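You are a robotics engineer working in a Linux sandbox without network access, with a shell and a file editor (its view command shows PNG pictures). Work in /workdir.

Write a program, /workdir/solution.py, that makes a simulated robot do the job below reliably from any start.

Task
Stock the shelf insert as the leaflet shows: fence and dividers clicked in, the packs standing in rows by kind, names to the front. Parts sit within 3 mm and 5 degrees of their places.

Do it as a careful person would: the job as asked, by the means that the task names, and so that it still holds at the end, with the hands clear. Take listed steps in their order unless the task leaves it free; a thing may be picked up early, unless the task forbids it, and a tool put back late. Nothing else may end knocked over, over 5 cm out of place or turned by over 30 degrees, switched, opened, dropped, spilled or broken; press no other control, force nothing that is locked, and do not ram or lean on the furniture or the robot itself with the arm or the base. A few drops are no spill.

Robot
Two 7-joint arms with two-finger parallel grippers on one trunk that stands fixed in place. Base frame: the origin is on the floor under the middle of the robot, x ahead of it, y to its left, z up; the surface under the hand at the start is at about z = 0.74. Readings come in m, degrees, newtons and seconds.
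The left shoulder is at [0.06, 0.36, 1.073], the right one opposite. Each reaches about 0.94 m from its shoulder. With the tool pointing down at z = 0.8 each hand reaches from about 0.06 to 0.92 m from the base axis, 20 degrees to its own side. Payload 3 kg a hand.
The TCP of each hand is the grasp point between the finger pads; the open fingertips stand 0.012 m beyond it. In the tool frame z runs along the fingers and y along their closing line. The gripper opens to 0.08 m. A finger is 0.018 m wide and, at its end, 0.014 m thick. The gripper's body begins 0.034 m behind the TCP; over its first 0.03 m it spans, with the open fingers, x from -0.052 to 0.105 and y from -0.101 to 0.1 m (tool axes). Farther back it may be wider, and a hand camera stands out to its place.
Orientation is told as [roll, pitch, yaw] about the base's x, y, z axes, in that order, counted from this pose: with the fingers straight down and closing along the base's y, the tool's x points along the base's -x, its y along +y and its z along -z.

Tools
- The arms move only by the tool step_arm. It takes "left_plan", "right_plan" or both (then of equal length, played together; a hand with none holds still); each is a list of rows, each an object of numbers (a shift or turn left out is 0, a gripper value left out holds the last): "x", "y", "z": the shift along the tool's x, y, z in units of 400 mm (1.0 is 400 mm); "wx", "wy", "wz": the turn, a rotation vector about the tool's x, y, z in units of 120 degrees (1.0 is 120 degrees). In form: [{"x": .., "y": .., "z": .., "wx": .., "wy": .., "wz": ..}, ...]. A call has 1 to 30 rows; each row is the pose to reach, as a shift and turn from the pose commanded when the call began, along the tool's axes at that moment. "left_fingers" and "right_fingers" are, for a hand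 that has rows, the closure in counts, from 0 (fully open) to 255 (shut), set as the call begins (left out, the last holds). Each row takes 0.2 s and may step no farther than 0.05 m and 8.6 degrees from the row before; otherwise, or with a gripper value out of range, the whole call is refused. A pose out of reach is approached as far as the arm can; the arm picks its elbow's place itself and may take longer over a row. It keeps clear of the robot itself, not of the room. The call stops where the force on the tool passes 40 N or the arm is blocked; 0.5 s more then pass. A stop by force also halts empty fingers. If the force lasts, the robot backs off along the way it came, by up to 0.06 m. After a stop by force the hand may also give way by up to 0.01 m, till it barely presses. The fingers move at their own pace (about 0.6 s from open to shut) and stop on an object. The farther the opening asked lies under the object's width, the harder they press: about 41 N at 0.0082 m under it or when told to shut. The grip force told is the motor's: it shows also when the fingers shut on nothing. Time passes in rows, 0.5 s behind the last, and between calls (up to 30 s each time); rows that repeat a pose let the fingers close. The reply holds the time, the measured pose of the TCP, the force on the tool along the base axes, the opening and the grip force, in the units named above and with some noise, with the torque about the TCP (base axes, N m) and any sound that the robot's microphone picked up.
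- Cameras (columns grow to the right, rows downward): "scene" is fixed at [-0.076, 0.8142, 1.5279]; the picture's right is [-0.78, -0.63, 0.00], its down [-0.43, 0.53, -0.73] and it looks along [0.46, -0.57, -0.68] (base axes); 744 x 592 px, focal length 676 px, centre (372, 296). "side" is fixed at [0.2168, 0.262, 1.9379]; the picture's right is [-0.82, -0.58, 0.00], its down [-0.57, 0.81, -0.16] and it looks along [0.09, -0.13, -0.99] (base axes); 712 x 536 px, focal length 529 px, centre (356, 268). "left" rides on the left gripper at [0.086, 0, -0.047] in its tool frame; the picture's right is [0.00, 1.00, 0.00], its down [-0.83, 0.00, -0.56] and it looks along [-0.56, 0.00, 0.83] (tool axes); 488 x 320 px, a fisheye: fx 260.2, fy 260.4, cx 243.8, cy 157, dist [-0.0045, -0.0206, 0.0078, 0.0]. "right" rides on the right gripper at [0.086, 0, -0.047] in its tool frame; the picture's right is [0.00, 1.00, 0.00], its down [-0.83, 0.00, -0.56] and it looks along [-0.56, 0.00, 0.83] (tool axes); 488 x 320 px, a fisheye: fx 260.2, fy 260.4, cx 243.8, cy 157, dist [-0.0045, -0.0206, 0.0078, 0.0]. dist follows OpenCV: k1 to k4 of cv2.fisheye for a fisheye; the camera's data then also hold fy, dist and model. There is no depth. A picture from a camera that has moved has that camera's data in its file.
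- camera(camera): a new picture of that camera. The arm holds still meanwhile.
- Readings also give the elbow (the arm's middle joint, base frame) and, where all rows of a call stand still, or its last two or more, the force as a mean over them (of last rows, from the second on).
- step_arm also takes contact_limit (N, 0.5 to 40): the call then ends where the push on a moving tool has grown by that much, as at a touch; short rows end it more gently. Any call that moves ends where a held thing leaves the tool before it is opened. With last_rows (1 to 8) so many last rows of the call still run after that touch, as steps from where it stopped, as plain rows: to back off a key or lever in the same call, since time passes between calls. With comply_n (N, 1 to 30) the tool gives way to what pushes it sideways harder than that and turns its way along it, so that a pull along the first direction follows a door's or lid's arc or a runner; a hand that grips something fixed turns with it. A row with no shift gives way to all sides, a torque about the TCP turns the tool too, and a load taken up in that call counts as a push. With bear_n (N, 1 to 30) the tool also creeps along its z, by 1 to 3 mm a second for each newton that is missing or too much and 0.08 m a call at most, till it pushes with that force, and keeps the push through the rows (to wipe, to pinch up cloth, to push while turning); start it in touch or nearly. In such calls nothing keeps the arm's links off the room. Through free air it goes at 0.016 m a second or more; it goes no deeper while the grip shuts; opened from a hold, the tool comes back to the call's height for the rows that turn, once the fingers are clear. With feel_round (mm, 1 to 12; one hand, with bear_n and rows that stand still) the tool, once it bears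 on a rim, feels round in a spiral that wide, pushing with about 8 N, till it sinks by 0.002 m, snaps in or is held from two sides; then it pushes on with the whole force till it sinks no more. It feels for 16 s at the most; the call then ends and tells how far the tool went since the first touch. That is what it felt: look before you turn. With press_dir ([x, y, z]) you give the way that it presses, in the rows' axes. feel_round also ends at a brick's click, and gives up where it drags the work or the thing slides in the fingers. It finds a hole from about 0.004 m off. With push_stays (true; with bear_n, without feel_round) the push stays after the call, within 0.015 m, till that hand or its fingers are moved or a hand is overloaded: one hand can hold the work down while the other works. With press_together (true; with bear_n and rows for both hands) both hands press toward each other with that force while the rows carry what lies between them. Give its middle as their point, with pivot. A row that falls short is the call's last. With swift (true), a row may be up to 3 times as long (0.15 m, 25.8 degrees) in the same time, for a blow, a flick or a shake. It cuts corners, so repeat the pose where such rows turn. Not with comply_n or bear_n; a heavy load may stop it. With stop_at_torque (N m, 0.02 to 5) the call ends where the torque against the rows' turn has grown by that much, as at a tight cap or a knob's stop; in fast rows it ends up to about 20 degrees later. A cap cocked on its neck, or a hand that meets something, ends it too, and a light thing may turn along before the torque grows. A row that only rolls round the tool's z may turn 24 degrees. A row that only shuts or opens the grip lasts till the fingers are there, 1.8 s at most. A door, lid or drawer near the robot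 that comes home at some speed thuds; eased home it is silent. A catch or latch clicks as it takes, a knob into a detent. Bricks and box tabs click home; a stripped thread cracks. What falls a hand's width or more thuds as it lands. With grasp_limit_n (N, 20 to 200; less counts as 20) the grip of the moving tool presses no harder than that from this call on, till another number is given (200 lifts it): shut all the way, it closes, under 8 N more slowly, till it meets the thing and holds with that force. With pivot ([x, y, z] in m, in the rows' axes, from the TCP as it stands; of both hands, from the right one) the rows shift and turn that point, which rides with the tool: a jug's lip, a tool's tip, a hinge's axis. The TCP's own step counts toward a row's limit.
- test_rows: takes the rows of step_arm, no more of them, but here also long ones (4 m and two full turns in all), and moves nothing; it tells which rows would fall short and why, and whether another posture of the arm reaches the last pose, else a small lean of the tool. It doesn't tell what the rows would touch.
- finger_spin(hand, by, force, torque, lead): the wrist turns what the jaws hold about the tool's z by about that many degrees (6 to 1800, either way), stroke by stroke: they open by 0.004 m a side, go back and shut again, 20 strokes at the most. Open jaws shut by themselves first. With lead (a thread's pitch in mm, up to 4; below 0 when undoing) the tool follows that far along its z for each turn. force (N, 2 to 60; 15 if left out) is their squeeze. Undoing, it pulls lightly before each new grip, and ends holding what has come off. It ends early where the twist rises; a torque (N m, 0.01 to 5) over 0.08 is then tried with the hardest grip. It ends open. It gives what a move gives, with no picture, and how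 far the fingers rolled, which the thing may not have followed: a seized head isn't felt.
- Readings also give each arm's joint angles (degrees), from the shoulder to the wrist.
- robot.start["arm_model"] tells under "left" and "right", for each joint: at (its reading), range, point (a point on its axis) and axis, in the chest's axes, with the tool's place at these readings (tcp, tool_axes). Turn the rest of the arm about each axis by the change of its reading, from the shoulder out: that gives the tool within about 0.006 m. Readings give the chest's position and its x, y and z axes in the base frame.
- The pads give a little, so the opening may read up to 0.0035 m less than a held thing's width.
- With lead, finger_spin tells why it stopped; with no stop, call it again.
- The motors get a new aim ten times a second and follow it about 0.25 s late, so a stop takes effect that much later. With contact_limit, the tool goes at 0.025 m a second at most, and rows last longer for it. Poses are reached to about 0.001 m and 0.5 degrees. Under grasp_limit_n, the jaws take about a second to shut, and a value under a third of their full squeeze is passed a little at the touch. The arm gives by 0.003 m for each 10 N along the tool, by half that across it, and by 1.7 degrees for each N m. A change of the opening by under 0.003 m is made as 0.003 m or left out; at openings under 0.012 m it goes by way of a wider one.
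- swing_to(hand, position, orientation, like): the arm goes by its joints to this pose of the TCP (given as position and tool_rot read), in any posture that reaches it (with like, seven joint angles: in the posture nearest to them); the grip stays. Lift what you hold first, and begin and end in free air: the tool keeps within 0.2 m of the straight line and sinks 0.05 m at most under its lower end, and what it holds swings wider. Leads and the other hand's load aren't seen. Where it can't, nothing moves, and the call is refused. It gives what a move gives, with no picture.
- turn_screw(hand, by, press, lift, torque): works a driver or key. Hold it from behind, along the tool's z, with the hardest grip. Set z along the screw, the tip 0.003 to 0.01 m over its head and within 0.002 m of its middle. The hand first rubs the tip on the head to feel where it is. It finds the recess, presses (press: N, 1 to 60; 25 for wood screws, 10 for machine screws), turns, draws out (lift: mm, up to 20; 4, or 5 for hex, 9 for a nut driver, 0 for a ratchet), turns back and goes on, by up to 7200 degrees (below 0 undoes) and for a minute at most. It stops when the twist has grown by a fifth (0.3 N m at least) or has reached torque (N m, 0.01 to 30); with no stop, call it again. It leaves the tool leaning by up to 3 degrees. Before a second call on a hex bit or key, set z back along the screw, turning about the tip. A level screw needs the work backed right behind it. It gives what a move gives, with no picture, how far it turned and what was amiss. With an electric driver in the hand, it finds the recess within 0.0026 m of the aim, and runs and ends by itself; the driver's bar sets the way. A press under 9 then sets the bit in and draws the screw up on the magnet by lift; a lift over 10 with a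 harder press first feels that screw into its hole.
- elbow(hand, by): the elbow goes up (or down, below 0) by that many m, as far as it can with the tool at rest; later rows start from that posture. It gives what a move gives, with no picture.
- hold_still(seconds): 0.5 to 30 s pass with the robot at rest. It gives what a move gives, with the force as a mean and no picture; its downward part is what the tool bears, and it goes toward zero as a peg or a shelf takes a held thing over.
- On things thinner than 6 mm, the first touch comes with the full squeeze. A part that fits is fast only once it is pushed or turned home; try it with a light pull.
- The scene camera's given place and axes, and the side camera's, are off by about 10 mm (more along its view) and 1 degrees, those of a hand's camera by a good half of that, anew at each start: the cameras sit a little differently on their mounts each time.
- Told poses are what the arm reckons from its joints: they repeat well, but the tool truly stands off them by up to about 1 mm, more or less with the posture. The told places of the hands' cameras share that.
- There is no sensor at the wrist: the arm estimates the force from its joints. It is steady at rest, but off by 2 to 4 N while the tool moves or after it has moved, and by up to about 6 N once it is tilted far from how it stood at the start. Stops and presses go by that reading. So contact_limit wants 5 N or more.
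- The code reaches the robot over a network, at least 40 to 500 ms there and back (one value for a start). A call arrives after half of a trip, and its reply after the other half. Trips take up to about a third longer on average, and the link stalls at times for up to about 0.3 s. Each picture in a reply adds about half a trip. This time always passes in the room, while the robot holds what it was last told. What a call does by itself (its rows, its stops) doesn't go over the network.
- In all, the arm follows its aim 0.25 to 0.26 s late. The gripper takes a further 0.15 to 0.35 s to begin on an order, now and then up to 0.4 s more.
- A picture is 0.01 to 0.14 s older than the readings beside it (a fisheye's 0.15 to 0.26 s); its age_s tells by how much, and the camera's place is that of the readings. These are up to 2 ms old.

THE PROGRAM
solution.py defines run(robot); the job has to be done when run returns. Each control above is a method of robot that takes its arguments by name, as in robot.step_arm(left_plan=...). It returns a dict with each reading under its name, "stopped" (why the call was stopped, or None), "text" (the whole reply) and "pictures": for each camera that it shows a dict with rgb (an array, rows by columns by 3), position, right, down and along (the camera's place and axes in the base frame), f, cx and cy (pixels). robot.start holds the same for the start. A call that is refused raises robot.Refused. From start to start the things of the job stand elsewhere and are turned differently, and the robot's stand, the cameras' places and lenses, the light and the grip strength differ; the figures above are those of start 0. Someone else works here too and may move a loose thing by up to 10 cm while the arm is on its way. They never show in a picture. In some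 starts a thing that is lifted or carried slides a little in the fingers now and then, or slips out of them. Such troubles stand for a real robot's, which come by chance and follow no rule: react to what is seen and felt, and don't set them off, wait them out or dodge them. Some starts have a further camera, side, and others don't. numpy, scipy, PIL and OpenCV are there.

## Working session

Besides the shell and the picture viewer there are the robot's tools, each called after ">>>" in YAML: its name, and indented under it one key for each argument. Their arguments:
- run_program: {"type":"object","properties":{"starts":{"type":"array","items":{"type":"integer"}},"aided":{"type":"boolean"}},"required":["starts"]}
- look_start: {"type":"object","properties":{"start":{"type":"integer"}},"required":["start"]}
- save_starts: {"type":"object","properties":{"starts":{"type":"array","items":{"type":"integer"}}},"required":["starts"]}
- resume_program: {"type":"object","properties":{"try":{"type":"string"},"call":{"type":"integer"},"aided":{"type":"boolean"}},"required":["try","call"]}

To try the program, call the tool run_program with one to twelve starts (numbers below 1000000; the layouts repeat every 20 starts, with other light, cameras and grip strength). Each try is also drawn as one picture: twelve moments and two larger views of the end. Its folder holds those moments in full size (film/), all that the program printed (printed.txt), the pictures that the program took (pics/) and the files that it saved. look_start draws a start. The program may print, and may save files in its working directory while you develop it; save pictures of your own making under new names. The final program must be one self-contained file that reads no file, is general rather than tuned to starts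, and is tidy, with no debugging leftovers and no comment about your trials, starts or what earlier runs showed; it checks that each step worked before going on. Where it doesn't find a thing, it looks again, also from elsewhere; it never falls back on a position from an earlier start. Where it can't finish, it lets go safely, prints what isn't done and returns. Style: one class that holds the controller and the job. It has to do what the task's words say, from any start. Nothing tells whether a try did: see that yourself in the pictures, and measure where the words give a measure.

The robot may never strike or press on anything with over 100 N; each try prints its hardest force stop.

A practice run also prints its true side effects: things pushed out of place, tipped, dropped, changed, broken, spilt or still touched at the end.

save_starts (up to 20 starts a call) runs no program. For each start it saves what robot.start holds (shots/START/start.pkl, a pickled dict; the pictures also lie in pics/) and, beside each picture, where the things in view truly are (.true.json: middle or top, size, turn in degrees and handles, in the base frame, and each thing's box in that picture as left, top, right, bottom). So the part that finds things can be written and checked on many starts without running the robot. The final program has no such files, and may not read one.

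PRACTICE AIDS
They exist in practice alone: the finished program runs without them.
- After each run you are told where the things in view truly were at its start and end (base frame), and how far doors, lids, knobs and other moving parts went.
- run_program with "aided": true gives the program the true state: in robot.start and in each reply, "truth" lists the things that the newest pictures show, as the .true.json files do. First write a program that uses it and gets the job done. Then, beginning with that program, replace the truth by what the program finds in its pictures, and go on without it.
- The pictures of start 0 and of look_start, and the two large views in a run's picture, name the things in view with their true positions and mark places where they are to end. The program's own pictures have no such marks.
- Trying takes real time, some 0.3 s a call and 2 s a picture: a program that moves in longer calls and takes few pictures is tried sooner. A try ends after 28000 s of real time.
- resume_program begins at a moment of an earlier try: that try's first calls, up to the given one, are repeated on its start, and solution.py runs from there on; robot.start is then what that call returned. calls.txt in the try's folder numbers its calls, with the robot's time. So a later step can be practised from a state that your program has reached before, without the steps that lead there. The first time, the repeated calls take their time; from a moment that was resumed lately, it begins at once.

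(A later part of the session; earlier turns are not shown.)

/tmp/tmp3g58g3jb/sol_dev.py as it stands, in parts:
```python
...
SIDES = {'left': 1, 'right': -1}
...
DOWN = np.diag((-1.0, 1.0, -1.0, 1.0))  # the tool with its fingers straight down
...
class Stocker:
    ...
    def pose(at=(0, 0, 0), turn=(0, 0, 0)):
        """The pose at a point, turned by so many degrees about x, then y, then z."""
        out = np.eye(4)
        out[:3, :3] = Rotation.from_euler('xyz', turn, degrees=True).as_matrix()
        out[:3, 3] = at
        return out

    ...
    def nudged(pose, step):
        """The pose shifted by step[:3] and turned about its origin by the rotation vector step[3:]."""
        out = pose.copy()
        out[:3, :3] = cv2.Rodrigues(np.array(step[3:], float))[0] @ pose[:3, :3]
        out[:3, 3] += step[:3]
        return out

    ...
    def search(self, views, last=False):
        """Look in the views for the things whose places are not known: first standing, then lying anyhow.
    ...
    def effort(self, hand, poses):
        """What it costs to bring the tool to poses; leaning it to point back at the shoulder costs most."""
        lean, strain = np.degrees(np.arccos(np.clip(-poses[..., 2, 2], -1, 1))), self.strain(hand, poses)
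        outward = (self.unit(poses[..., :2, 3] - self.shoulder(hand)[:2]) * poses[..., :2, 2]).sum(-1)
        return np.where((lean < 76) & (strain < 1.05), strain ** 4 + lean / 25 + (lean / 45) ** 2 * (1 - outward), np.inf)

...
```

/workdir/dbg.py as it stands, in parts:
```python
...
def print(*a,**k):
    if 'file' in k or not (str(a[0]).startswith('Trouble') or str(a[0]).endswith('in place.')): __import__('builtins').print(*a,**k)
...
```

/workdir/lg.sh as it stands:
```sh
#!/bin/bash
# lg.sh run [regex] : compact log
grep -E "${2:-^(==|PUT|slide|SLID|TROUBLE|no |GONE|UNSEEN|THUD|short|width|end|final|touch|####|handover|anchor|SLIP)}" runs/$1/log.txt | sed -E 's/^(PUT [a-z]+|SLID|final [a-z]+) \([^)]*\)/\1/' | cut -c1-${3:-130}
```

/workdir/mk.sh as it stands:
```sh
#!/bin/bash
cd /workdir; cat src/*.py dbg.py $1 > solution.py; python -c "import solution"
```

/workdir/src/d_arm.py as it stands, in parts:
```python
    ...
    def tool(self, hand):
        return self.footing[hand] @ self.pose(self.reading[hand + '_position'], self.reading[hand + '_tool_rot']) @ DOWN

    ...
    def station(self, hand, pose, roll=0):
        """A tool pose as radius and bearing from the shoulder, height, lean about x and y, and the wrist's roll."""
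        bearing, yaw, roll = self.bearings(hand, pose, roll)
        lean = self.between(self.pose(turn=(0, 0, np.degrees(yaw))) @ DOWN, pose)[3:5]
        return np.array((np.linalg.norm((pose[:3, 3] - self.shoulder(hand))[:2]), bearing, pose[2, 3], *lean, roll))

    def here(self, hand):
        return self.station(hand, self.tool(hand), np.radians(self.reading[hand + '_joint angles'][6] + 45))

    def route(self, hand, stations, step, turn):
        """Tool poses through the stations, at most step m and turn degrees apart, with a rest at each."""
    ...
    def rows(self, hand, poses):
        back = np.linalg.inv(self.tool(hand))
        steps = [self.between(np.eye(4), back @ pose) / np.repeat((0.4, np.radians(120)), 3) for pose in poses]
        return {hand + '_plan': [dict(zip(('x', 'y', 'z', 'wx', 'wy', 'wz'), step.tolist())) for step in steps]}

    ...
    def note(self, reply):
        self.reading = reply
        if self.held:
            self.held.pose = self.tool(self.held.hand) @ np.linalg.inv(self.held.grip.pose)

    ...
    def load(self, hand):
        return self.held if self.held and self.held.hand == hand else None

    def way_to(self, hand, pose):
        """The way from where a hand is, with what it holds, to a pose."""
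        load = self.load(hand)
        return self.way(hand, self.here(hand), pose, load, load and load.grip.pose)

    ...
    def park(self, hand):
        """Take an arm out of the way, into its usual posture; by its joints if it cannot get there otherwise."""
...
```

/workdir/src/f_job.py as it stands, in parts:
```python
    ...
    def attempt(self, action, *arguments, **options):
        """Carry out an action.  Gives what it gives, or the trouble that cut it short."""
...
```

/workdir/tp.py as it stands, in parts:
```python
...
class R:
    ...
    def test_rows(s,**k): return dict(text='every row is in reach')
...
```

```bash
cd /workdir; for s in 108 110 113 102 105; do echo "## $s"; grep -E '^(TROUBLE|SLIP|GONE|UNSEEN|THUD|short|width|no |handover|end)' runs/020_start$s/log.txt | cut -c1-140; grep -c ^slide runs/020_start$s/log.txt; done; echo; grep -h '^watch' runs/020*/log.txt | awk '{print $2}' | sort -n | head -8 | paste -sd' '; grep -h '^watch' runs/020*/log.txt | awk '{print $3}' | sort -n | tail -8 | paste -sd' '; for s in 108 110 111 113 102 105; do grep -h '^anchor' runs/020_start$s/log.txt | cut -d' ' -f3-7 | paste -sd' ' | cut -c1-250;  grep -E '^(touch|press|== (fence|divider))' runs/020_start$s/log.txt | awk '/^==/{printf " |%s",substr($2,1,1)} /^touch/{printf " (%s,%s)%.1f",$2*1000,$3*1000,$4*1000} /^press/{printf "%s",($5=="True"?"!":"-")}'; echo; done
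```

```text
## 108
no plan True 54
no plan False 13536
no plan True 54
no plan False 13536
TROUBLE there is no way to take the liner 925 pic 126
TROUBLE the right arm was stopped: stopped in row 6 (right hand): the force on the tool passed its limit at 40 N (the  1462 pic 175
end 1494 178 347.9
8
## 110
no plan True 90
end 1579 182 112.7
10
## 113
SLIP day [0.565 0.329 0.88] from [0.564 0.329 0.78]
TROUBLE the day slipped out of the fingers 560.6 pic 92
no plan True 0
no plan False 2376
no plan True 0
no plan False 2376
no handover 9412
no plan True 0
no plan False 1728
no plan True 0
no plan False 1728
no handover 9828
no plan True 0
no plan False 1704
no plan True 0
no plan False 1704
no handover 10036
no plan True 0
no plan False 1704
no plan True 0
no plan False 1704
handover left 12.89 36 0.079 0.012 [(0.707 -0.707 0) (-0.017 0.017 -0)] [(-0.866 -0 -0.5) (0.033 0 0.019)] [0.47 -0.84 -0.26] [-0.54 0.6 -0.
SLIP day [0.679 -0.362 0.865] from [0.678 -0.362 0.78]
TROUBLE the day slipped out of the fingers 1097 pic 131
THUD 1512
SLIP liner [0.62 -0.337 0.885] from [0.637 -0.58 0.774]
TROUBLE the liner slipped out of the fingers 1512 pic 179
no plan True 0
no plan False 3384
no plan True 0
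no plan False 3384
handover right 4.71 0 0.068 0.026 [(-0.259 -0.966 -0) (0.026 0.009 0)] [(0.866 0 -0.5) (-0.042 0 0.024)] [0.65 0.7 -0.29] [-0.3 -0.39 -0.87]
TROUBLE the left arm fell short 1686 pic 191
end 1924 223 197.5
8
## 102
no plan True 90
end 1494 190 111.7
8
## 105
UNSEEN night [0.37 -0.289 0.78] [0.1136] [0.3788]
TROUBLE something is not where it was 790 pic 130
no plan True 80
end 1370 198 111.1
11

0 0 0 0.39 0.59 0.69 0.73 0.74
1.8 1.8 1.9 1.9 2 2.2 2.2 2.2
1 0.97 [0.13 0.14 -0.01] 1 0.98 [0.06 -0.09 -0.02] 1 0.96 [0.03 0.12 0.01] 1 0.93 [-0.02 -0.37 -0.02]
 |f (0,0)1.6! |d (0,0)1.7! |d (0,0)1.7!
1 0.95 [0.05 0.21 -0] 1 0.95 [-0.11 -0.18 0.04] 1 0.94 [-0.12 0.14 -0.02] 1 0.85 [0.02 -0.03 -0.02]
 |f (0,0)1.2! |d (0,0)1.8! |d (0,0)1.5!
1 0.97 [-0.28 -0.31 0.14] 1 0.98 [0.08 -0.18 0.01] 1 0.96 [-0.01 0.17 -0.01] 1 0.88 [-0.02 -0.05 0.02]
 |f (0,0)6.1! |d (0,0)2.1! |d (0,0)12.9!
1 0.96 [0.04 0.12 -0.02] 1 0.96 [0.1 -0.14 0.03] 1 0.95 [0.11 0.19 -0] 1 0.92 [-0.07 0.07 0.02] 1 0.85 [0.07 -0.23 -0.02]
 |f (0,0)0.9! |d (0,0)1.0! |d (0,0)17.0!
1 0.98 [0.01 0.26 -0.01] 1 0.98 [0.04 -0.25 -0.01] 1 0.97 [0.04 0.24 0] 1 0.95 [-0.01 0.12 -0] 1 0.94 [0.11 -0.08 0.01]
 |f (0,0)13.9- (-1.6,0)1.5! |d (0,0)1.1! |d (0,0)15.1!
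1 0.96 [0.26 0.11 0] 1 0.96 [-0.18 0.07 0] 1 0.95 [0.13 0.07 0.02] 1 0.9 [-0.1 0.16 0] 1 0.9 [0.19 -0.54 -0.02]
 |f (0,0)1.6! |d (0,0)1.2! |d (0,0)1.4!
```

```bash
cd /workdir && ./lg.sh 020_start111 '^(==|PUT|TROUBLE|no |GONE|UNSEEN|THUD|short|width|end|handover|SLIP)' 110 | awk 'NR<=70'; grep -c . runs/020_start111/log.txt
```

```text
== fence [0.66 -0.002 0.758] 130.9 pic 30
PUT fence [0 0] err[-0.5 -0 0 0] TRUE[0.5 0 0 -90 0]
== divider [0.454 0.211 0.766] 284.4 pic 48
PUT divider [0 0] err[-0.1 0 0 0.1] TRUE[0 -0 0 -90 0]
== divider [0.494 -0.214 0.766] 402.1 pic 66
PUT divider [0 0] err[0.2 0.1 0 0.2] TRUE[0 -0 0 -90 0]
== day [0.38 0.304 0.78] 524 pic 84
PUT day [0.0006 0.0612] err[-1.5 -0.8 0.5 -0.8] TRUE[0.9 0 -0.5 -89 0]
== day [0.549 0.356 0.78] 578.6 pic 87
PUT day [0.0018 1.603] err[-0.3 0.2 0.5 0.8] TRUE[-0.2 -2 -0.5 -89 0]
== day [0.458 0.111 0.794] 620.9 pic 90
== day [0.653 0.454 0.78] 652.6 pic 93
PUT day [0.0011 3.035] err[0.2 -0.2 0.5 1.2] TRUE[-1.3 1 -0.5 -88 0]
== day [0.499 0.113 0.794] 687.1 pic 96
== day [0.537 -0.284 0.78] 700.3 pic 98
PUT day [0.0002 0.0835] err[-0.9 -0.7 0.5 -0.8] TRUE[0.6 1 -0.5 -89 0]
== day [0.691 -0.376 0.78] 743.4 pic 101
PUT day [0.0012 0.7809] err[-0.5 -0.9 0.5 -0.6] TRUE[0.5 -0 -0.5 -90 0]
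== night [0.377 -0.3 0.78] 781.2 pic 104
SLIP night [0.379 -0.299 0.874] from [0.378 -0.299 0.78]
TROUBLE the night slipped out of the fingers 817.2 pic 106
== night [0.407 0.391 0.78] 953.2 pic 125
PUT night [0.0009 0.0573] err[-0.6 -0.8 0.5 0.2] TRUE[-0.1 0 -0.5 -90 0]
== night [0.454 -0.496 0.78] 1018 pic 128
UNSEEN night [0.454 -0.495 0.78] [0.1703] [0.3865]
TROUBLE something is not where it was 1032 pic 130
== night [0.377 -0.531 0.78] 1053 pic 133
PUT night [0.0005 0.9308] err[-0.1 -0.2 0.5 -1.8] TRUE[-0.3 -0 -0.5 -89 0]
== night [0.375 -0.354 0.768] 1089 pic 136
no plan True 0
no plan False 2304
no plan True 0
no plan False 2304
handover left 5.93 0 0.079 0.018 [(0.259 -0.966 0) (-0.03 0.022 -0)] [(-0.866 -0 -0.5) (0.032 0 0.018)] [-0.08
TROUBLE the right arm fell short 1157 pic 139
PUT night [0.0033 0.6984] err[-3 -2.5 -0.5 1.4]tilt90 TRUE[-0.4 0.3 0.5 -152 90]
== night [0.514 0.364 0.768] 1192 pic 140
no plan True 0
no plan False 2808
no plan True 0
no plan False 2808
handover left 6.16 0 0.079 0.012 [(0.259 -0.966 0) (-0.031 0.027 -0)] [(-0.866 -0 -0.5) (0.032 0 0.018)] [0.06
PUT night [0.0018 4.823] err[0.8 2.6 0.5 2.8] TRUE[0.8 -0.3 -0.5 -148 0]
== night [0.677 -0.472 0.78] 1291 pic 145
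PUT night [0.0023 0.0348] err[-0.8 -1.4 0.5 0.2] TRUE[2.5 -0 -0.5 -90 0]
== night [0.569 -0.003 0.794] 1328 pic 148
== liner [0.503 -0.368 0.774] 1342 pic 150
PUT liner [0.0008 0.4153] err[-0.8 -0.6 0 0.6] TRUE[0.5 1 0 -90 0]
== liner [0.792 -0.247 0.774] 1378 pic 153
no plan True 72
PUT liner [0.0051 5.241] err[-0.8 -0.1 0 -0.2] TRUE[6.4 -1.5 -0 55 0]
== liner [0.654 0.253 0.774] 1417 pic 156
PUT liner [0.0041 0.861] err[0.1 -0.5 0 -0.7] TRUE[4.3 1 0 -90 0]
== liner [0.479 -0.115 0.788] 1460 pic 159
== liner [0.473 -0.116 0.788] 1499 pic 162
== liner [0.505 0.553 0.774] 1510 pic 164
PUT liner [0.002 0.4205] err[-0.6 0.1 0 0.6] TRUE[-0.9 1 0 -90 0]
== liner [0.524 -0.114 0.788] 1556 pic 167
== liner [0.581 -0.336 0.774] 1596 pic 170
no plan True 90
PUT liner [0.0005 0.8461] err[-1.1 -0.4 0 -0.2] TRUE[2.4 0.5 -0 61 0]
== liner [0.577 -0.334 0.774] 1650 pic 173
no plan True 90
PUT liner [0.0005 0.2079] err[-1 -0.5 0 0.2] TRUE[2.4 0.5 -0 60 0]
== liner [0.577 -0.334 0.774] 1702 pic 176
no plan True 90
PUT liner [0.0006 0.2952] err[-1 0.1 0 -0.3] TRUE[2.4 0.5 -0 60 0]
== liner [0.577 -0.333 0.774] 1753 pic 179
no plan True 90
PUT liner [0.0006 0.0826] err[-0.5 0.2 0 0.1] TRUE[1.4 -0.5 -0 60 0]
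777
```

```bash
cd /workdir && for s in 108 110 111 113 102 105; do d=runs/020_start$s; echo $s $(stat -c %y $d/solution.py | cut -c12-19) $(ls -tr --time-style=full-iso -l $d/pics | sed -n 2p | cut -c43-62) $(stat -c %y $d/log.txt | cut -c12-19) $(stat -c %y $d/film.png | cut -c12-19) $(ls $d/pics | wc -l) $(grep -c test_rows $d/calls.txt) $(grep -c step_arm $d/calls.txt) $(tail -1 $d/log.txt); done; ./lg.sh 020_start111 '^(==|PUT|TROUBLE|no |GONE|UNSEEN|THUD|short|width|end|handover|SLIP|plan)' 130 | tail -22; nproc
```

```text
108 11:26:28 00:00:00.000000000 12:21:38 00:00:00 364 403 372 end 1494 178 347.9
110 11:26:57 00:00:00.000000000 12:04:04 00:00:00 372 243 390 end 1579 182 112.7
111 11:26:28 00:00:00.000000000 14:16:17 00:00:00 732 1545 1011 end 4582 362 598.7
113 11:26:28 00:00:00.000000000 12:20:37 00:00:00 454 431 518 end 1924 223 197.5
102 11:26:28 00:00:00.000000000 12:03:55 00:00:00 388 260 392 end 1494 190 111.7
105 11:26:59 00:00:00.000000000 12:02:12 00:00:00 404 249 409 end 1370 198 111.1
== liner [0.576 -0.334 0.774] 4150 pic 321
no plan True 90
plan right -1.23 0 0.045 0.026 [0 0 0.02] [0 0 -1] [(0 0 -1) (0.576 -0.334 0.794)]
PUT liner [0.0008 0.3245] err[-1.3 -0 0 0.3] TRUE[2.4 -0.5 -0 60 0]
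== liner [0.576 -0.334 0.774] 4201 pic 324
no plan True 90
plan right -1.23 0 0.045 0.026 [0 0 0.02] [0 0 -1] [(0 0 -1) (0.576 -0.334 0.794)]
SLIP liner [0.577 -0.333 0.818] from [0.577 -0.335 0.774]
TROUBLE the liner slipped out of the fingers 4244 pic 326
== liner [0.628 -0.364 0.762] 4264 pic 329
no plan True 0
no plan False 1368
no plan True 0
no plan False 1368
handover right 5.57 0 0.068 0.026 [(0.259 -0.966 0) (-0.026 0.009 -0)] [(-0.866 -0 -0.5) (0.042 0 0.024)] [0.39 0.88 -0.28] [-0.27
plan left 3.82 2 0.045 0.012 [0.034 0 0.034] [-0.48 -0.26 -0.84] [(0.707 -0 -0.707) (0.602 0.366 0.808)]
PUT liner [0.0073 0.8549] err[1.4 1.3 0 -0.1] TRUE[-9.5 -2.5 -0 -149 0]
== liner [0.569 0.405 0.774] 4357 pic 334
plan left -0.02 0 0.045 0.01 [0 0 0.036] [0 0 -1] [(-0.174 -0 -0.985) (0.59 -0.115 0.828)]
PUT liner [0.0001 0.0328] err[-0.7 -0.7 0 0.2] TRUE[0.9 1 0 -90 0]
== night [0.569 -0.002 0.794] 4533 pic 359
end 4582 362 598.7
2
```

```bash
cd /workdir && python - <<'E'
import pickle,glob,numpy as np
f=sorted(glob.glob('shots/*/start.pkl'))[0]; s=pickle.load(open(f,'rb')); m=s['arm_model']
print(f,m.keys())
for h in('left','right'):
    a=m[h]; print(h,type(a))
    for k,v in (a.items() if isinstance(a,dict) else enumerate(a)):
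        if isinstance(v,list) and isinstance(v[0],dict):
            for j in v: print('  ',j)
        else: print(k,v)
print([ (k,s[k]) for k in s if 'chest' in k])
E
grep -n -B12 -A6 'was stopped' runs/020_start108/log.txt | cut -c1-260
```

```text
shots/0/start.pkl dict_keys(['left', 'right'])
left <class 'dict'>
at [3.15, -13.57, 4.63, 136.63, 1.38, 56.91, 7.0]
range [[-164.0, 164.0], [-99.0, 99.0], [-164.0, 164.0], [6.0, 174.0], [-164.0, 164.0], [-33.0, 179.0], [-209.0, 119.0]]
point [[0.06, 0.36, 0.0], [0.06, 0.36, 0.0], [-0.014, 0.3641, 0.3072], [0.0654, 0.353, 0.3265], [0.4292, 0.3069, 0.1859], [0.4292, 0.3069, 0.1859], [0.5165, 0.2962, 0.0789]]
axis [[0.0, 0.0, -1.0], [0.055, 0.9985, 0.0], [0.2343, -0.0129, -0.9721], [0.1331, 0.9909, 0.0189], [-0.8316, 0.1013, 0.5461], [0.1201, 0.9928, -0.0012], [0.0004, 0.0012, 1.0]]
slides [False, False, False, False, False, False, False]
tcp [0.5165, 0.296, -0.0211]
tool_axes [[-1.0, -0.0019, 0.0004], [-0.0019, 1.0, -0.0012], [-0.0004, -0.0012, -1.0]]
right <class 'dict'>
at [15.88, -11.59, 6.35, 137.44, 1.59, 54.11, 21.17]
range [[-164.0, 164.0], [-99.0, 99.0], [-164.0, 164.0], [6.0, 174.0], [-164.0, 164.0], [-33.0, 179.0], [-209.0, 119.0]]
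point [[0.06, -0.36, 0.0], [0.06, -0.36, 0.0], [-0.0011, -0.3774, 0.3096], [0.0737, -0.3466, 0.326], [0.408, -0.2147, 0.1676], [0.408, -0.2147, 0.1676], [0.49, -0.1829, 0.0606]]
axis [[0.0, 0.0, 1.0], [-0.2736, 0.9619, 0.0], [-0.1933, -0.055, 0.9796], [-0.3762, 0.9263, -0.0222], [0.7553, 0.2926, -0.5865], [-0.3612, 0.9325, 0.0002], [-0.0004, 0.0, -1.0]]
slides [False, False, False, False, False, False, False]
tcp [0.49, -0.1829, -0.0394]
tool_axes [[-1.0, 0.0, 0.0004], [0.0, 1.0, 0.0], [-0.0004, 0.0, -1.0]]
[('chest position', [0.0001, -0.0001, 1.0729]), ('chest axes', [[1.0, -0.0002, 0.0], [0.0002, 1.0, 0.0], [0.0, 0.0, 1.0]])]
232-== night [0.449 -0 0.794] 1402 pic 169
233-examine night (0.34 0.68 0.45 0.29 0.65 0) 0.2215 err[-0.4 0.3 0.5 0.8]
234-examine night (0.5 0.74 0.39 0.61 0.79 0 0.87) 0.5122 err[0.4 0.8 0.5 -0.2]
235-call 928
236-== day [0.369 0.115 0.794] 1422 pic 171
237-examine day (0.28 0.82 0.56 0.32 1.06 0 0.94) 0.1607 err[-0.5 -0.1 0.5 -0.3]
238-examine day (0.39 0.82 0.58 0.58 0.82 0 0.9) 0.2253 err[0.2 0.1 0.5 -1]
239-call 936
240-== liner [0.375 -0.114 0.788] 1437 pic 173
241-examine liner (0.59 0.88 0.86 0.33 0.78 0) 0.03 err[1.4 0.6 0 -0.2]
242-examine liner (0.71 0.87 0.73 0.58 0.67 0) 0.03 err[1.3 0.6 0 -0.1]
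243-slide [-1.9 -1.5 -0 0 0 0.1] 0.0004 (-2.2 1.6 1.7)
244:TROUBLE the right arm was stopped: stopped in row 6 (right hand): the force on the tool passed its limit at 40 N (the  1462 pic 175
245-call 954
246-== liner [0.376 -0.113 0.788] 1467 pic 175
247-examine liner (0.63 0.89 0.89 0.33 0.75 0) 0.03 err[1.2 0.1 0 -0]
248-examine liner (0.73 0.87 0.76 0.58 0.65 0) 0.03 err[1.1 -0 0 0.1]
249-slide [-1.7 -0.9 -0 0 0 -0.1] 0.0003 (-2.6 -0.8 3.7)
250-SLID (0.62 0.9 0.87 0.42 0.89 0) err[1.1 0 0 0.1] [0.0015 0.1423] TRUE[0.5 0 0 -90 0]
```

```bash
cd /workdir && grep -A9 '^== liner \[0.27' runs/020_start108/log.txt | cut -c1-170; grep -h -A9 '^== liner \[0.29' runs/020_start110/log.txt | cut -c1-170;  grep -h -A7 '^== liner \[0.32' runs/020_start113/log.txt | cut -c1-170; echo; grep -h '^plan' runs/020*/log.txt | awk '{print $4}' | sort -n | uniq -c | awk '{printf "%s:%s ",$2,$1}'; echo; grep -h -B4 '^watch 0 \|^watch 0.39' runs/020*/log.txt | grep -E '^(plan|watch)' | cut -c1-150
```

```text
== liner [0.274 -0.414 0.774] 789.5 pic 125
examine liner (0.46 0.84 0.75 0.31 0.67 0) 0.053 err[0.7 -1.2 0 -0.4]
no plan True 54
no plan False 13536
no plan True 54
no plan False 13536
TROUBLE there is no way to take the liner 925 pic 126
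call 701
== liner [0.73 -0.401 0.774] 1049 pic 126
examine liner (0.87 0.88 1 0.38 0.8 0) 0.07808 err[1.5 -0.7 0 0.2]
--
== liner [0.274 -0.414 0.774] 1204 pic 141
examine liner (0.46 0.84 0.74 0.31 0.73 0) 0.08386 err[0.8 -1.2 0 -0.6]
plan left 3.3 13 0.045 0.01 [0.016 0 0.036] [0 -0.41 -0.91] [(-0.158 0.407 -0.9) (0.54 -0.13 0.831)]
hover (0.89 0.93 0.78 0.34 0.9 0) err[0.8 -2.1 0 -0.9] [-0 -0.9 0 0 0 -0.3]
took 0.0434
down 0.0005
watch 0.85 0.3
PUT liner (0.78 0.89 0.66 0.32 0.84 0.03) [0.0047 1.086] err[-0.4 0.5 0 0] TRUE[4.9 -0 0 -89 0]
call 821
== liner [0.532 -0.114 0.788] 1265 pic 144
== liner [0.29 -0.473 0.774] 1072 pic 126
examine liner (0.47 0.77 0.83 0.3 0.66 0) 0.04754 err[-0.4 1 0 -0]
plan right 2.06 2 0.045 0.01 [0.004 0 0.036] [0.01 0.21 -0.98] [(-0.203 -0.208 -0.957) (0.438 -0.068 0.827)]
hover (0.69 0.84 0.76 0.63 0.67 0) err[0.3 2.6 0 -0.2] [0.7 1.6 0 0 0 -0.2]
took 0.0432
down 0.0006
watch 0.87 0.6
PUT liner (0.67 0.86 0.47 0.34 0.55 0) [0.0013 0.9201] err[-0.3 -0.4 0 0.1] TRUE[-0.7 1 0 -91 0]
call 599
== liner [0.333 0.528 0.774] 1123 pic 129
== liner [0.321 -0.012 0.774] 1419 pic 171
examine liner (0.91 0.92 1 0.38 0.82 0) 0.06767 err[-0.3 -0.1 0 0.6]
plan left -0.42 0 0.045 0.015 [0 0 0.031] [0 0 -1] [(0 0 -1) (0.423 -0.164 0.819)]
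hover (0.83 0.92 0.89 0.4 0.88 0) err[-1 -1.1 0 0.5] [-0.7 -1 0 0 0 -0.1]
took 0.0429
down 0.0042
watch 0.97 0.6
PUT liner (0.84 0.85 0.74 0.38 0.84 0.03) [0.0007 0.1751] err[-0 -1.2 0 0.2] TRUE[-0.5 1 0 -90 0]

0:140 1:3 2:7 3:1 4:2 5:1 6:1 10:1 11:1 13:1 20:1 
plan right 0.21 0 0.034 0.015 [0 0 0.036] [0 0 -1] [(-0.174 -0 -0.985) (0.545 0.114 0.832)]
watch 0 0
plan right 0.39 1 0.045 0.01 [0 0 0.036] [0 0 -1] [(-0.174 -0 -0.985) (0.539 -0.114 0.828)]
watch 0.39 0.5
plan right 0.15 0 0.034 0.01 [0 0 0.041] [0 0 -1] [(-0.174 -0 -0.985) (0.546 0.165 0.837)]
watch 0 0
plan right 0.01 0 0.034 0.01 [-0.012 0 0.041] [0 0 -1] [(-0.174 -0 -0.985) (0.596 0.076 0.837)]
watch 0 0
```

```bash
cd /workdir && sed -n '/^SLIP day \[0.565/,/^SLIP day \[0.679/p' runs/020_start113/log.txt | grep -v '^call\|^examine\|^hover\|^took\|^down\|^watch\|^no plan' | cut -c1-175; grep -h -A1 '^slide' runs/020*/log.txt | grep -v '^--' | sed -E 's/^SLID \([^)]*\)//; s/^slide \[([^ ]+ [^ ]+) [^ ]+ [^ ]+ [^ ]+ ([^ ]+)\] ([^ ]+) .*/\1 \2 h\3/' | paste - - | cut -c1-110 | awk 'NR%2'
```

```text
SLIP day [0.565 0.329 0.88] from [0.564 0.329 0.78]
TROUBLE the day slipped out of the fingers 560.6 pic 92
 guess day True False [0.575 0.387 0.78] (0.37 0.61 0.08 0.78 0.04 0) 0.72
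 guess day True False [0.565 0.398 0.78] (0.39 0.63 0.05 0.79 0.01 0) 0.56
 guess day True False [0.575 0.388 0.78] (0.37 0.61 0.08 0.78 0.04 0) 0.48
 guess day True False [0.564 0.396 0.78] (0.41 0.63 0.1 0.77 0.01 0.03) 0.42
 guess day True False [0.567 0.398 0.78] (0.42 0.63 0.1 0.76 0.02 0.03) 0.37
 guess day False True [0.573 0.395 0.757] (0.93 0.96 0.71 0.72 -0 0) 0.74
== day [0.687 0.292 0.78] 579.7 pic 95
plan left -0.31 0 0.034 0.015 [0 0 0.036] [0 0 -1] [(-0.208 -0 -0.978) (0.474 0.064 0.832)]
PUT day (0.48 0.94 0.63 0.4 1.21 0.03 0.92) [0.0017 0.4979] err[-0.5 0.6 0.5 -1.5] TRUE[-1.2 0 -0.5 -88 0]
== day [0.457 0.065 0.794] 616.7 pic 98
slide [1.3 -0.9 0 0 0 -0.7] 0.0005 (1.4 -1 0.3)
SLID (0.54 0.86 0.62 0.3 0.9 0 0.94) err[-0.3 -0 0.5 0.2] [0.0005 1.152] TRUE[-0.2 0 -0.5 -89 0]
== day [0.546 -0.347 0.78] 643 pic 101
plan right -0.59 0 0.034 0.02 [0 0 0.031] [0 0 -1] [(-0.208 -0 -0.978) (0.514 0.064 0.827)]
PUT day (0.31 0.81 0.69 0.32 0.55 0) [0.0043 0.9351] err[0.1 0.3 0.5 -1] TRUE[-4.3 1 -0.5 -88 0]
== day [0.495 0.065 0.794] 678.7 pic 104
slide [3.9 -0.9 0 0 0 -1.4] 0.0005 (0 -0.5 -0.2)
SLID (0.35 0.92 0.63 0.43 0.94 0.06 0.9) err[-1.1 0.8 0.5 -1.3] [0.0008 0.3227] TRUE[-0.3 0 -0.5 -89 0]
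== day [0.62 -0.436 0.78] 711.4 pic 107
plan right -0.3 0 0.034 0.02 [0 0 0.031] [0 0 -1] [(-0.208 -0 -0.978) (0.555 0.064 0.827)]
PUT day (0.37 0.87 0.72 0.32 0.84 0 0.73) [0.0014 5.431] err[1.6 0.7 0.5 -5.4] TRUE[-0.4 -1 -0.5 -90 0]
== day [0.542 0.064 0.794] 749.2 pic 110
== day [0.573 0.395 0.757] 767 pic 112
no handover 9412
plan left -1.22 0 0.079 0.026 [0 0.003 -0] [-0 -0 -1] [(-0 0 -1) (0.595 0.278 0.76)]
PUT day (0.9 0.92 0.58 0.51 -0 0.03) [0.0022 0.4195] err[1.6 -2 0 -0.3]tilt90 TRUE[-0.3 0.5 0 136 90]
== day [0.597 0.276 0.757] 831.8 pic 116
no handover 9828
plan left -1.22 0 0.079 0.026 [0 0.003 -0] [-0 0 -1] [(-0 0 -1) (0.595 0.278 0.76)]
PUT day (0.9 0.92 0.56 0.51 -0 0) [0.0002 0.2188] err[-0.7 -0.5 0 0.4]tilt90 TRUE[0.7 0.5 0 136 90]
== day [0.595 0.278 0.757] 900.1 pic 120
no handover 10036
plan left -1.22 0 0.079 0.026 [0 0.003 -0] [-0 0 -1] [(-0 0 -1) (0.595 0.278 0.76)]
PUT day (0.87 0.9 0.58 0.51 -0 0) [0.0004 0.423] err[-1 0.2 0 0.1]tilt90 TRUE[0.7 -0.5 0 137 90]
== day [0.595 0.277 0.757] 969.6 pic 124
handover left 12.89 36 0.079 0.012 [(0.707 -0.707 0) (-0.017 0.017 -0)] [(-0.866 -0 -0.5) (0.033 0 0.019)] [0.47 -0.84 -0.26] [-0.54 0.6 -0.58]
plan right 4.56 0 0.034 0.012 [0.039 0 0.039] [-0.32 0.63 -0.7] [(0.612 -0.354 -0.707) (0.641 -0.343 0.819)]
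PUT day (0.93 0.94 0.82 0.27 1.13 0 0.94) [0.0027 0.3496] err[0.7 0.2 0.5 -0.7] TRUE[2.2 0.6 -0.5 151 0]
== day [0.678 -0.362 0.78] 1078 pic 129
plan right -0.21 0 0.034 0.01 [0 0 0.041] [0 0 -1] [(-0.174 -0 -0.985) (0.596 0.064 0.837)]
SLIP day [0.679 -0.362 0.865] from [0.678 -0.362 0.78]
1.9 -1.4 1 h0.0005	 err[0.7 0.3 0.5 -1] [0.0021 0.0453] TRUE[1.8 0 -0.5 -89 0]
-7.5 1.9 1.8 h0	 err[-1.1 0 0.5 -0.6] [0.0021 0.6523] TRUE[-0.3 1 -0.5 -90 0]
2.1 0.3 0.1 h0	 err[-0.9 0.7 0.5 -0.2] [0.0012 0.7572] TRUE[2.5 -0 -0.5 -89 0]
1.6 -0.8 0.6 h0.0005	 err[-0.4 -0.1 0.5 -0.2] [0.0007 0.2849] TRUE[0.7 -0 -0.5 -90 0]
1.1 -1 1.1 h0.0008	 err[-0.4 1.1 0.5 0.1] [0.0014 1.051] TRUE[1.9 -1 -0.5 -89 0]
-1.6 1 -0 h0.0006	 err[-0.6 1.9 0.5 -0.4] [0.0001 1.593] TRUE[0.7 -1 -0.5 -88 0]
1.2 -1.4 -0.5 h0.001	 err[0.5 1.3 0.5 -0.8] [0.001 0.1732] TRUE[0.5 -0 -0.5 -89 0]
-6.2 -0.1 1.2 h0.0008	 err[-0.4 0.6 0.5 0.6] [0.0005 0.5571] TRUE[0.5 1 -0.5 -90 0]
-4 -0.3 -0.2 h0.0002	 err[0.2 0.2 0 1.4] [0.0015 1.35] TRUE[-1.1 -0 0 -90 0]
1.9 -0.3 0.2 h0.0002	 err[-0.7 1.7 0 0.1] [0.0008 0.0851] TRUE[1.9 -1 0 -90 0]
-8.6 1.4 2.5 h0.0004	 err[-0.1 -0.2 0.5 -0.2] [0.0017 0.1936] TRUE[-1.3 -0 -0.5 -90 0]
-2.8 0.3 0.9 h0	 err[0.6 -0.5 0 0.3] [0.0014 0.3299] TRUE[-1.7 0 0 -90 0]
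-4.7 -0.3 -0.3 h0.0002	 err[0.3 0.6 0 0.1] [0.0001 0.1268] TRUE[-0.1 -1 0 -90 0]
-1.7 -0.9 -0.1 h0.0003	 err[1.1 0 0 0.1] [0.0015 0.1423] TRUE[0.5 0 0 -90 0]
-1 1.6 0.2 h0.0005	 err[-1.3 0.2 0.5 -0] [0.0018 0.8949] TRUE[-1.3 1 -0.5 -89 0]
-7.9 -1.6 0 h0.0004	 err[-0.8 -0.2 0.5 -0.2] [0.0014 0.2971] TRUE[-0.5 2 -0.5 -90 0]
1 -2.1 0.9 h0.0003	 err[-0.8 1.2 0.5 -1] [0.0021 0.0236] TRUE[1.6 -2 -0.5 -89 0]
1.8 -1.4 0.2 h0.0003	 err[-1 -0.1 0.5 -1.3] [0.0016 0.3203] TRUE[0.7 -1 -0.5 -89 0]
-0.3 1.8 0.1 h0.0003	 err[-1 0.2 0.5 -0.9] [0.001 0.0936] TRUE[-0.1 1 -0.5 -89 0]
-2.6 -0.4 0.6 h-0.0001	 err[-0.4 -0.6 0 0.7] [0.0022 0.5251] TRUE[-0.7 0 0 -90 0]
-1.6 1.1 0.6 h0	 err[-0.6 -0.4 0.5 0.2] [0.0011 0.0753] TRUE[0.5 1 -0.5 -90 0]
1.3 -0.9 -0.7 h0.0005	 err[-0.3 -0 0.5 0.2] [0.0005 1.152] TRUE[-0.2 0 -0.5 -89 0]
-2 -1.8 0.9 h0.0008	 err[-1 1.2 0.5 -0.7] [0.0007 0.2438] TRUE[0.5 -1 -0.5 -89 0]
-8.1 0.7 1.2 h0.0002	 err[-1.2 0.1 0.5 0.3] [0.0019 1.24] TRUE[-1.5 1 -0.5 -89 0]
1.5 -1 -0.3 h0.0002	 err[-1.2 -0.1 0.5 -0.6] [0.0013 0.3883] TRUE[-0.5 -1 -0.5 -89 0]
```

```bash
cd /workdir && cat > xf.py <<'E'
def experiment(s):
    import os,time
    n=int(os.getcwd().split('start')[1]); rng=np.random.default_rng(n); out=[]; s.table=np.array([[.25,-.7],[1,.7]])
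    for h in SIDES: s.park(h)
    hand='left' if n%2 else 'right'; sg=SIDES[hand]
    def target(low):
        while True:
            at=(rng.uniform(.25,.8),sg*rng.uniform(-.2,.65),rng.uniform(.77,.85)) if low else (rng.uniform(.4,.58),sg*rng.uniform(-.05,.3),rng.uniform(1.05,1.2))
            lean=rng.uniform(0,50 if low else 76); a=rng.uniform(0,2*np.pi)
            p=s.nudged(s.pose(at,(0,0,rng.uniform(0,360)))@DOWN,(0,0,0,*np.radians(lean)*np.array((np.cos(a),np.sin(a))),0))
            if s.effort(hand,p)<np.inf: return p
    t0=time.time()
    if n%4<2:
        for k in range(110):
            p=target(k%2); st=s.way_to(hand,p)
            for step in .04,.06,.09,.14,.3:
                poses=s.route(hand,[s.here(hand),*st],step,step*200); poses=[a for a,b in zip(poses,poses[1:]+[None]) if a is not b]
                if len(poses)<=30: break
            t=time.time(); r=s.robot.test_rows(**s.rows(hand,poses))
            out.append(dict(hand=hand,q0=s.reading[hand+'_joint angles'],poses=poses,text=r['text'],dt=time.time()-t,keys=list(r)))
    else:
        for k in range(16):
            p=target(0); poses=s.route(hand,[s.here(hand),s.station(hand,p)],.04,8); seq=[(s.tool(hand),s.reading[hand+'_joint angles'],'')]
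            for i in range(0,len(poses),4):
                try: s.note(s.robot.step_arm(**s.rows(hand,poses[i:i+4])))
                except s.robot.Refused: break
                seq.append((s.tool(hand),s.reading[hand+'_joint angles'],s.reading['text'][-600:]))
                if 'out of reach' in s.reading['text']: break
            out.append(dict(hand=hand,seq=seq,poses=poses)); s.parked.discard(hand); s.attempt(s.park,hand)
    pickle.dump((s.robot.start['arm_model'],out),open('ik.pkl','wb')); print(time.time()-t0)
E
./mk.sh xf.py
```

```text
(no output)
```

>>> run_program:
  starts: [3000,3021,3002,3023]
  aided: true

```text
start 3000: the program ran to its end; ended at 32 s after 114 calls; force stops 0; side effects: none; picture: runs/021_start3000/film.png
truly, at the start (base frame, m): small day pack middle [0.38, 0.346, 0.779], turned 0.0 degrees; slim liner carton middle [0.635, 0.277, 0.774], turned -178.0 degrees; small night pack middle [0.39, 0.433, 0.779], turned -158.0 degrees; small day pack middle [0.528, 0.418, 0.779], turned -176.0 degrees; slim liner carton middle [0.388, 0.622, 0.774], turned 56.0 degrees; small day pack middle [0.552, 0.487, 0.779], turned -1.0 degrees; small night pack middle [0.314, -0.242, 0.779], turned -3.0 degrees; small day pack middle [0.481, -0.252, 0.779], turned -170.0 degrees; slim liner carton middle [0.342, -0.319, 0.774], turned -176.0 degrees; small day pack middle [0.497, -0.326, 0.779], turned -1.0 degrees; small night pack middle [0.357, -0.407, 0.779], turned 164.0 degrees; slim liner carton middle [0.515, -0.42, 0.774], turned -146.0 degrees; front fence middle [0.591, 0.064, 0.758], turned -90.0 degrees; lane divider middle [0.445, 0.267, 0.745], turned 94.0 degrees; lane divider middle [0.446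, -0.178, 0.766], turned -86.0 degrees; shelf insert leaflet middle [0.769, -0.038, 0.873], turned -103.0 degrees
truly, at the end (base frame, m): small day pack middle [0.38, 0.346, 0.779], turned 0.0 degrees; slim liner carton middle [0.635, 0.277, 0.774], turned -178.0 degrees; small night pack middle [0.39, 0.433, 0.779], turned -158.0 degrees; small day pack middle [0.528, 0.418, 0.779], turned -176.0 degrees; slim liner carton middle [0.388, 0.622, 0.774], turned 56.0 degrees; small day pack middle [0.552, 0.487, 0.779], turned -1.0 degrees; small night pack middle [0.314, -0.242, 0.779], turned -3.0 degrees; small day pack middle [0.481, -0.252, 0.779], turned -170.0 degrees; slim liner carton middle [0.342, -0.319, 0.774], turned -176.0 degrees; small day pack middle [0.497, -0.326, 0.779], turned -1.0 degrees; small night pack middle [0.357, -0.407, 0.779], turned 164.0 degrees; slim liner carton middle [0.515, -0.42, 0.774], turned -146.0 degrees; front fence middle [0.591, 0.064, 0.758], turned -90.0 degrees; lane divider middle [0.445, 0.267, 0.745], turned 94.0 degrees; lane divider middle [0.446, -0.178, 0.766], turned -86.0 degrees
94.35599541664124

start 3021: the program ran to its end; ended at 17 s after 114 calls; force stops 0; side effects: none; picture: runs/021_start3021/film.png
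truly, at the start (base frame, m): small day pack middle [0.506, 0.269, 0.779], turned -16.0 degrees; slim liner carton middle [0.793, 0.225, 0.774], turned 110.0 degrees; small night pack middle [0.483, 0.361, 0.779], turned 175.0 degrees; small day pack middle [0.693, 0.357, 0.779], turned -179.0 degrees; slim liner carton middle [0.413, 0.519, 0.774], turned -38.0 degrees; small day pack middle [0.541, 0.49, 0.779], turned -27.0 degrees; small night pack middle [0.492, -0.286, 0.779], turned 5.0 degrees; small day pack middle [0.611, -0.293, 0.779], turned -174.0 degrees; slim liner carton middle [0.461, -0.365, 0.774], turned -179.0 degrees; small day pack middle [0.582, -0.383, 0.779], turned -167.0 degrees; small night pack middle [0.506, -0.476, 0.779], turned -145.0 degrees; slim liner carton middle [0.735, -0.267, 0.774], turned -44.0 degrees; front fence middle [0.707, -0.002, 0.758], turned -82.0 degrees; lane divider middle [0.487, 0.205, 0.766], turned -92.0 degrees; lane divider middle [0.533, -0.212, 0.766], turned -96.0 degrees; shelf insert middle [0.534, 0.0, 0.761], turned -90.0 degrees
truly, at the end (base frame, m): small day pack middle [0.506, 0.269, 0.779], turned -16.0 degrees; slim liner carton middle [0.793, 0.225, 0.774], turned 110.0 degrees; small night pack middle [0.483, 0.361, 0.779], turned 175.0 degrees; small day pack middle [0.693, 0.357, 0.779], turned -179.0 degrees; slim liner carton middle [0.413, 0.519, 0.774], turned -38.0 degrees; small day pack middle [0.541, 0.49, 0.779], turned -27.0 degrees; small night pack middle [0.492, -0.286, 0.779], turned 5.0 degrees; small day pack middle [0.611, -0.293, 0.779], turned -174.0 degrees; slim liner carton middle [0.461, -0.365, 0.774], turned -179.0 degrees; small day pack middle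 [0.582, -0.383, 0.779], turned -167.0 degrees; small night pack middle [0.506, -0.476, 0.779], turned -145.0 degrees; slim liner carton middle [0.735, -0.267, 0.774], turned -44.0 degrees; front fence middle [0.707, -0.002, 0.758], turned -82.0 degrees; lane divider middle [0.487, 0.205, 0.766], turned -92.0 degrees; lane divider middle [0.533, -0.212, 0.766], turned -96.0 degrees
100.35845756530762

start 3002: the program ran to its end; ended at 230 s after 132 calls; force stops 0; side effects: none; picture: runs/021_start3002/film.png
truly, at the start (base frame, m): small day pack middle [0.324, 0.226, 0.779], turned 2.0 degrees; slim liner carton middle [0.62, 0.296, 0.774], turned -6.0 degrees; small night pack middle [0.34, 0.365, 0.779], turned -174.0 degrees; small day pack middle [0.577, 0.376, 0.779], turned -174.0 degrees; slim liner carton middle [0.313, 0.456, 0.774], turned -15.0 degrees; small day pack middle [0.488, 0.47, 0.779], turned -25.0 degrees; small night pack middle [0.312, -0.301, 0.779], turned 0.0 degrees; small day pack middle [0.459, -0.289, 0.779], turned 5.0 degrees; slim liner carton middle [0.336, -0.565, 0.774], turned 9.0 degrees; small day pack middle [0.542, -0.367, 0.779], turned 22.0 degrees; small night pack middle [0.391, -0.401, 0.779], turned -81.0 degrees; slim liner carton middle [0.491, -0.473, 0.774], turned 80.0 degrees; front fence middle [0.6, -0.019, 0.758], turned -89.0 degrees; lane divider middle [0.49, 0.229, 0.766], turned -95.0 degrees; lane divider middle [0.449, -0.209, 0.766], turned -92.0 degrees; shelf insert leaflet middle [0.771, -0.039, 0.873], turned -95.0 degrees
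truly, at the end (base frame, m): small day pack middle [0.324, 0.226, 0.779], turned 2.0 degrees; slim liner carton middle [0.62, 0.296, 0.774], turned -6.0 degrees; small night pack middle [0.34, 0.365, 0.779], turned -174.0 degrees; small day pack middle [0.577, 0.376, 0.779], turned -174.0 degrees; slim liner carton middle [0.313, 0.456, 0.774], turned -15.0 degrees; small day pack middle [0.488, 0.47, 0.779], turned -25.0 degrees; small night pack middle [0.312, -0.301, 0.779], turned 0.0 degrees; small day pack middle [0.459, -0.289, 0.779], turned 5.0 degrees; slim liner carton middle [0.336, -0.565, 0.774], turned 9.0 degrees; small day pack middle [0.542, -0.367, 0.779], turned 22.0 degrees; small night pack middle [0.391, -0.401, 0.779], turned -81.0 degrees; slim liner carton middle [0.491, -0.473, 0.774], turned 80.0 degrees; front fence middle [0.6, -0.019, 0.758], turned -89.0 degrees; lane divider middle [0.49, 0.229, 0.766], turned -95.0 degrees; lane divider middle [0.449, -0.209, 0.766], turned -92.0 degrees
259.06091475486755

start 3023: the program ran to its end; ended at 191 s after 117 calls; force stops 0; side effects: none; picture: runs/021_start3023/film.png
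truly, at the start (base frame, m): small day pack middle [0.409, 0.335, 0.779], turned -172.0 degrees; slim liner carton middle [0.685, 0.381, 0.774], turned -98.0 degrees; small night pack middle [0.369, 0.457, 0.779], turned -162.0 degrees; small day pack middle [0.528, 0.41, 0.779], turned -83.0 degrees; slim liner carton middle [0.355, 0.585, 0.774], turned -129.0 degrees; small day pack middle [0.609, 0.517, 0.779], turned -20.0 degrees; small night pack middle [0.385, -0.239, 0.779], turned 4.0 degrees; small day pack middle [0.5, -0.236, 0.779], turned 176.0 degrees; slim liner carton middle [0.333, -0.332, 0.774], turned 169.0 degrees; small day pack middle [0.49, -0.326, 0.779], turned -16.0 degrees; small night pack middle [0.381, -0.441, 0.779], turned -165.0 degrees; slim liner carton middle [0.696, -0.24, 0.774], turned 91.0 degrees; front fence middle [0.606, 0.003, 0.758], turned -87.0 degrees; lane divider middle [0.473, 0.27, 0.766], turned -90.0 degrees; lane divider middle [0.423, -0.169, 0.766], turned -97.0 degrees; shelf insert middle [0.435, 0.05, 0.761], turned -90.0 degrees
truly, at the end (base frame, m): small day pack middle [0.409, 0.335, 0.779], turned -172.0 degrees; slim liner carton middle [0.685, 0.381, 0.774], turned -98.0 degrees; small night pack middle [0.369, 0.457, 0.779], turned -162.0 degrees; small day pack middle [0.528, 0.41, 0.779], turned -83.0 degrees; slim liner carton middle [0.355, 0.585, 0.774], turned -129.0 degrees; small day pack middle [0.609, 0.517, 0.779], turned -20.0 degrees; small night pack middle [0.385, -0.239, 0.779], turned 4.0 degrees; small day pack middle [0.5, -0.236, 0.779], turned 176.0 degrees; slim liner carton middle [0.333, -0.332, 0.774], turned 169.0 degrees; small day pack middle [0.49, -0.326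, 0.779], turned -16.0 degrees; small night pack middle [0.381, -0.441, 0.779], turned -165.0 degrees; slim liner carton middle [0.696, -0.24, 0.774], turned 91.0 degrees; front fence middle [0.606, 0.003, 0.758], turned -87.0 degrees; lane divider middle [0.473, 0.27, 0.766], turned -90.0 degrees; lane divider middle [0.423, -0.169, 0.766], turned -97.0 degrees
230.32715010643005
```

```bash
cd /workdir; cat > k1.py <<'E'
from dev import *
import re,collections
np.set_printoptions(precision=0,suppress=True,linewidth=150)
for r in('3000','3021'):
    m,out=pickle.load(open(f'runs/021_start{r}/ik.pkl','rb'))
    for low in 0,1:
        c=collections.Counter(('ok' if 'every row is in reach' in o['text'] else re.search(r'\(row \d+: ([^;(]*)',o['text'])[1]) for o in out[low::2]); print(r,low,dict(c))
    print([round(np.mean([o['dt'] for o in out if ('every row' in o['text'])==k]),2) for k in(True,False)])
print(out[0]['text'][:400])
m,out=pickle.load(open('runs/021_start3023/ik.pkl','rb'))
for o in out[:6]:
    for p,q,t in o['seq'][::2]+o['seq'][-1:]: print(np.array(q),(p[:3,3]*100),(p[:3,2]*10),'SHORT' if 'out of reach' in t else '')
    print()
E
OMP_NUM_THREADS=1 python k1.py
```

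```text
3000 0 {'ok': 45, 'joint 7 at its end ': 4, 'joint 2, 7 at its end ': 6}
3000 1 {'ok': 48, 'joint 7 at its end ': 3, 'joint 2, 7 at its end ': 4}
[np.float64(0.51), np.float64(2.67)]
3021 0 {'ok': 40, 'joint 2, 7 at its end ': 11, 'joint 7 at its end ': 3, 'the arm is stretched': 1}
3021 1 {'ok': 42, "the arm would meet the robot's body": 1, 'joint 6, 7 at its end ': 1, 'joint 2, 7 at its end ': 8, 'joint 7 at its end ': 3}
[np.float64(0.36), np.float64(2.49)]
every row is in reach
[ -7. -39. -12. 135.  -8.  84. -15.] [ 38.  50. 120.] [  0.   0. -10.] 
[  5. -46.  -2. 153. -17.  54. -26.] [ 43.  37. 115.] [ 3.  2. -9.] 
[  7. -42.  23. 160. -38.  40. -22.] [ 44.  22. 111.] [ 6.  4. -7.] 
[  6. -35.  44. 155. -51.  48. -18.] [ 41.  13. 108.] [ 8.  4. -5.] 
[  6. -35.  44. 155. -51.  48. -18.] [ 41.  13. 108.] [ 8.  4. -5.] 

[ -6. -39. -13. 135.  -8.  84. -15.] [ 38.  50. 120.] [  0.   0. -10.] 
[  1. -34.   4. 146.  -3.  36.   4.] [ 52.  33. 118.] [ 5.  0. -9.] 
[-40. -40.  68. 141. -24.   4.  57.] [ 55.   5. 115.] [ 9.  0. -5.] 
[-43. -47.  74. 138. -22.   3.  63.] [ 54.   1. 115.] [ 9.  0. -4.] 

[ -5. -39. -14. 135.  -8.  84. -15.] [ 38.  50. 120.] [ -0.  -0. -10.] 
[ -2. -30.  12. 135.  -1.  66.  31.] [ 48.  29. 117.] [  2.   1. -10.] 
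[ -2. -20.  46. 125.  -6.  62.  90.] [ 42.   2. 115.] [ 3.  2. -9.] 
[ -2. -18.  52. 123.  -8.  64.  98.] [ 40.  -2. 114.] [ 3.  2. -9.] 

[ -5. -39. -14. 135.  -9.  84. -15.] [ 38.  50. 120.] [ -0.  -0. -10.] 
[-13. -36.  18. 140. -23.  70.  40.] [ 45.  40. 118.] [ 1.  5. -8.] 
[-28. -25.  57. 131. -42.  83.  99.] [ 48.  26. 116.] [ 2.  9. -4.] 
[-48. -26.  84. 124. -44.  91. 115.] [ 48.  21. 115.] [ 2.  9. -2.] 

[ -7. -39. -12. 135.  -8.  84. -16.] [ 38.  50. 120.] [  0.   0. -10.] 
[-10. -24.  27. 134. -23.  69.  48.] [ 49.  30. 113.] [ 1.  5. -8.] 
[ 21.  27.  42.  98. -54. 118. 119.] [ 47.   3. 107.] [ 2.  9. -4.] 
[ 47.  28.  15.  92. -48. 117. 119.] [ 45.  -0. 106.] [ 2.  9. -4.] 

[-30. -38.   4. 135.   3.  83. -27.] [ 38.  50. 120.] [  0.  -0. -10.] 
[-18. -21.  14. 125.  39.  92.   6.] [ 47.  26. 119.] [-2. -6. -8.] 
[-19. -20.  17. 126.  45.  91.   9.] [ 47.  22. 118.] [-2. -6. -7.] 
```

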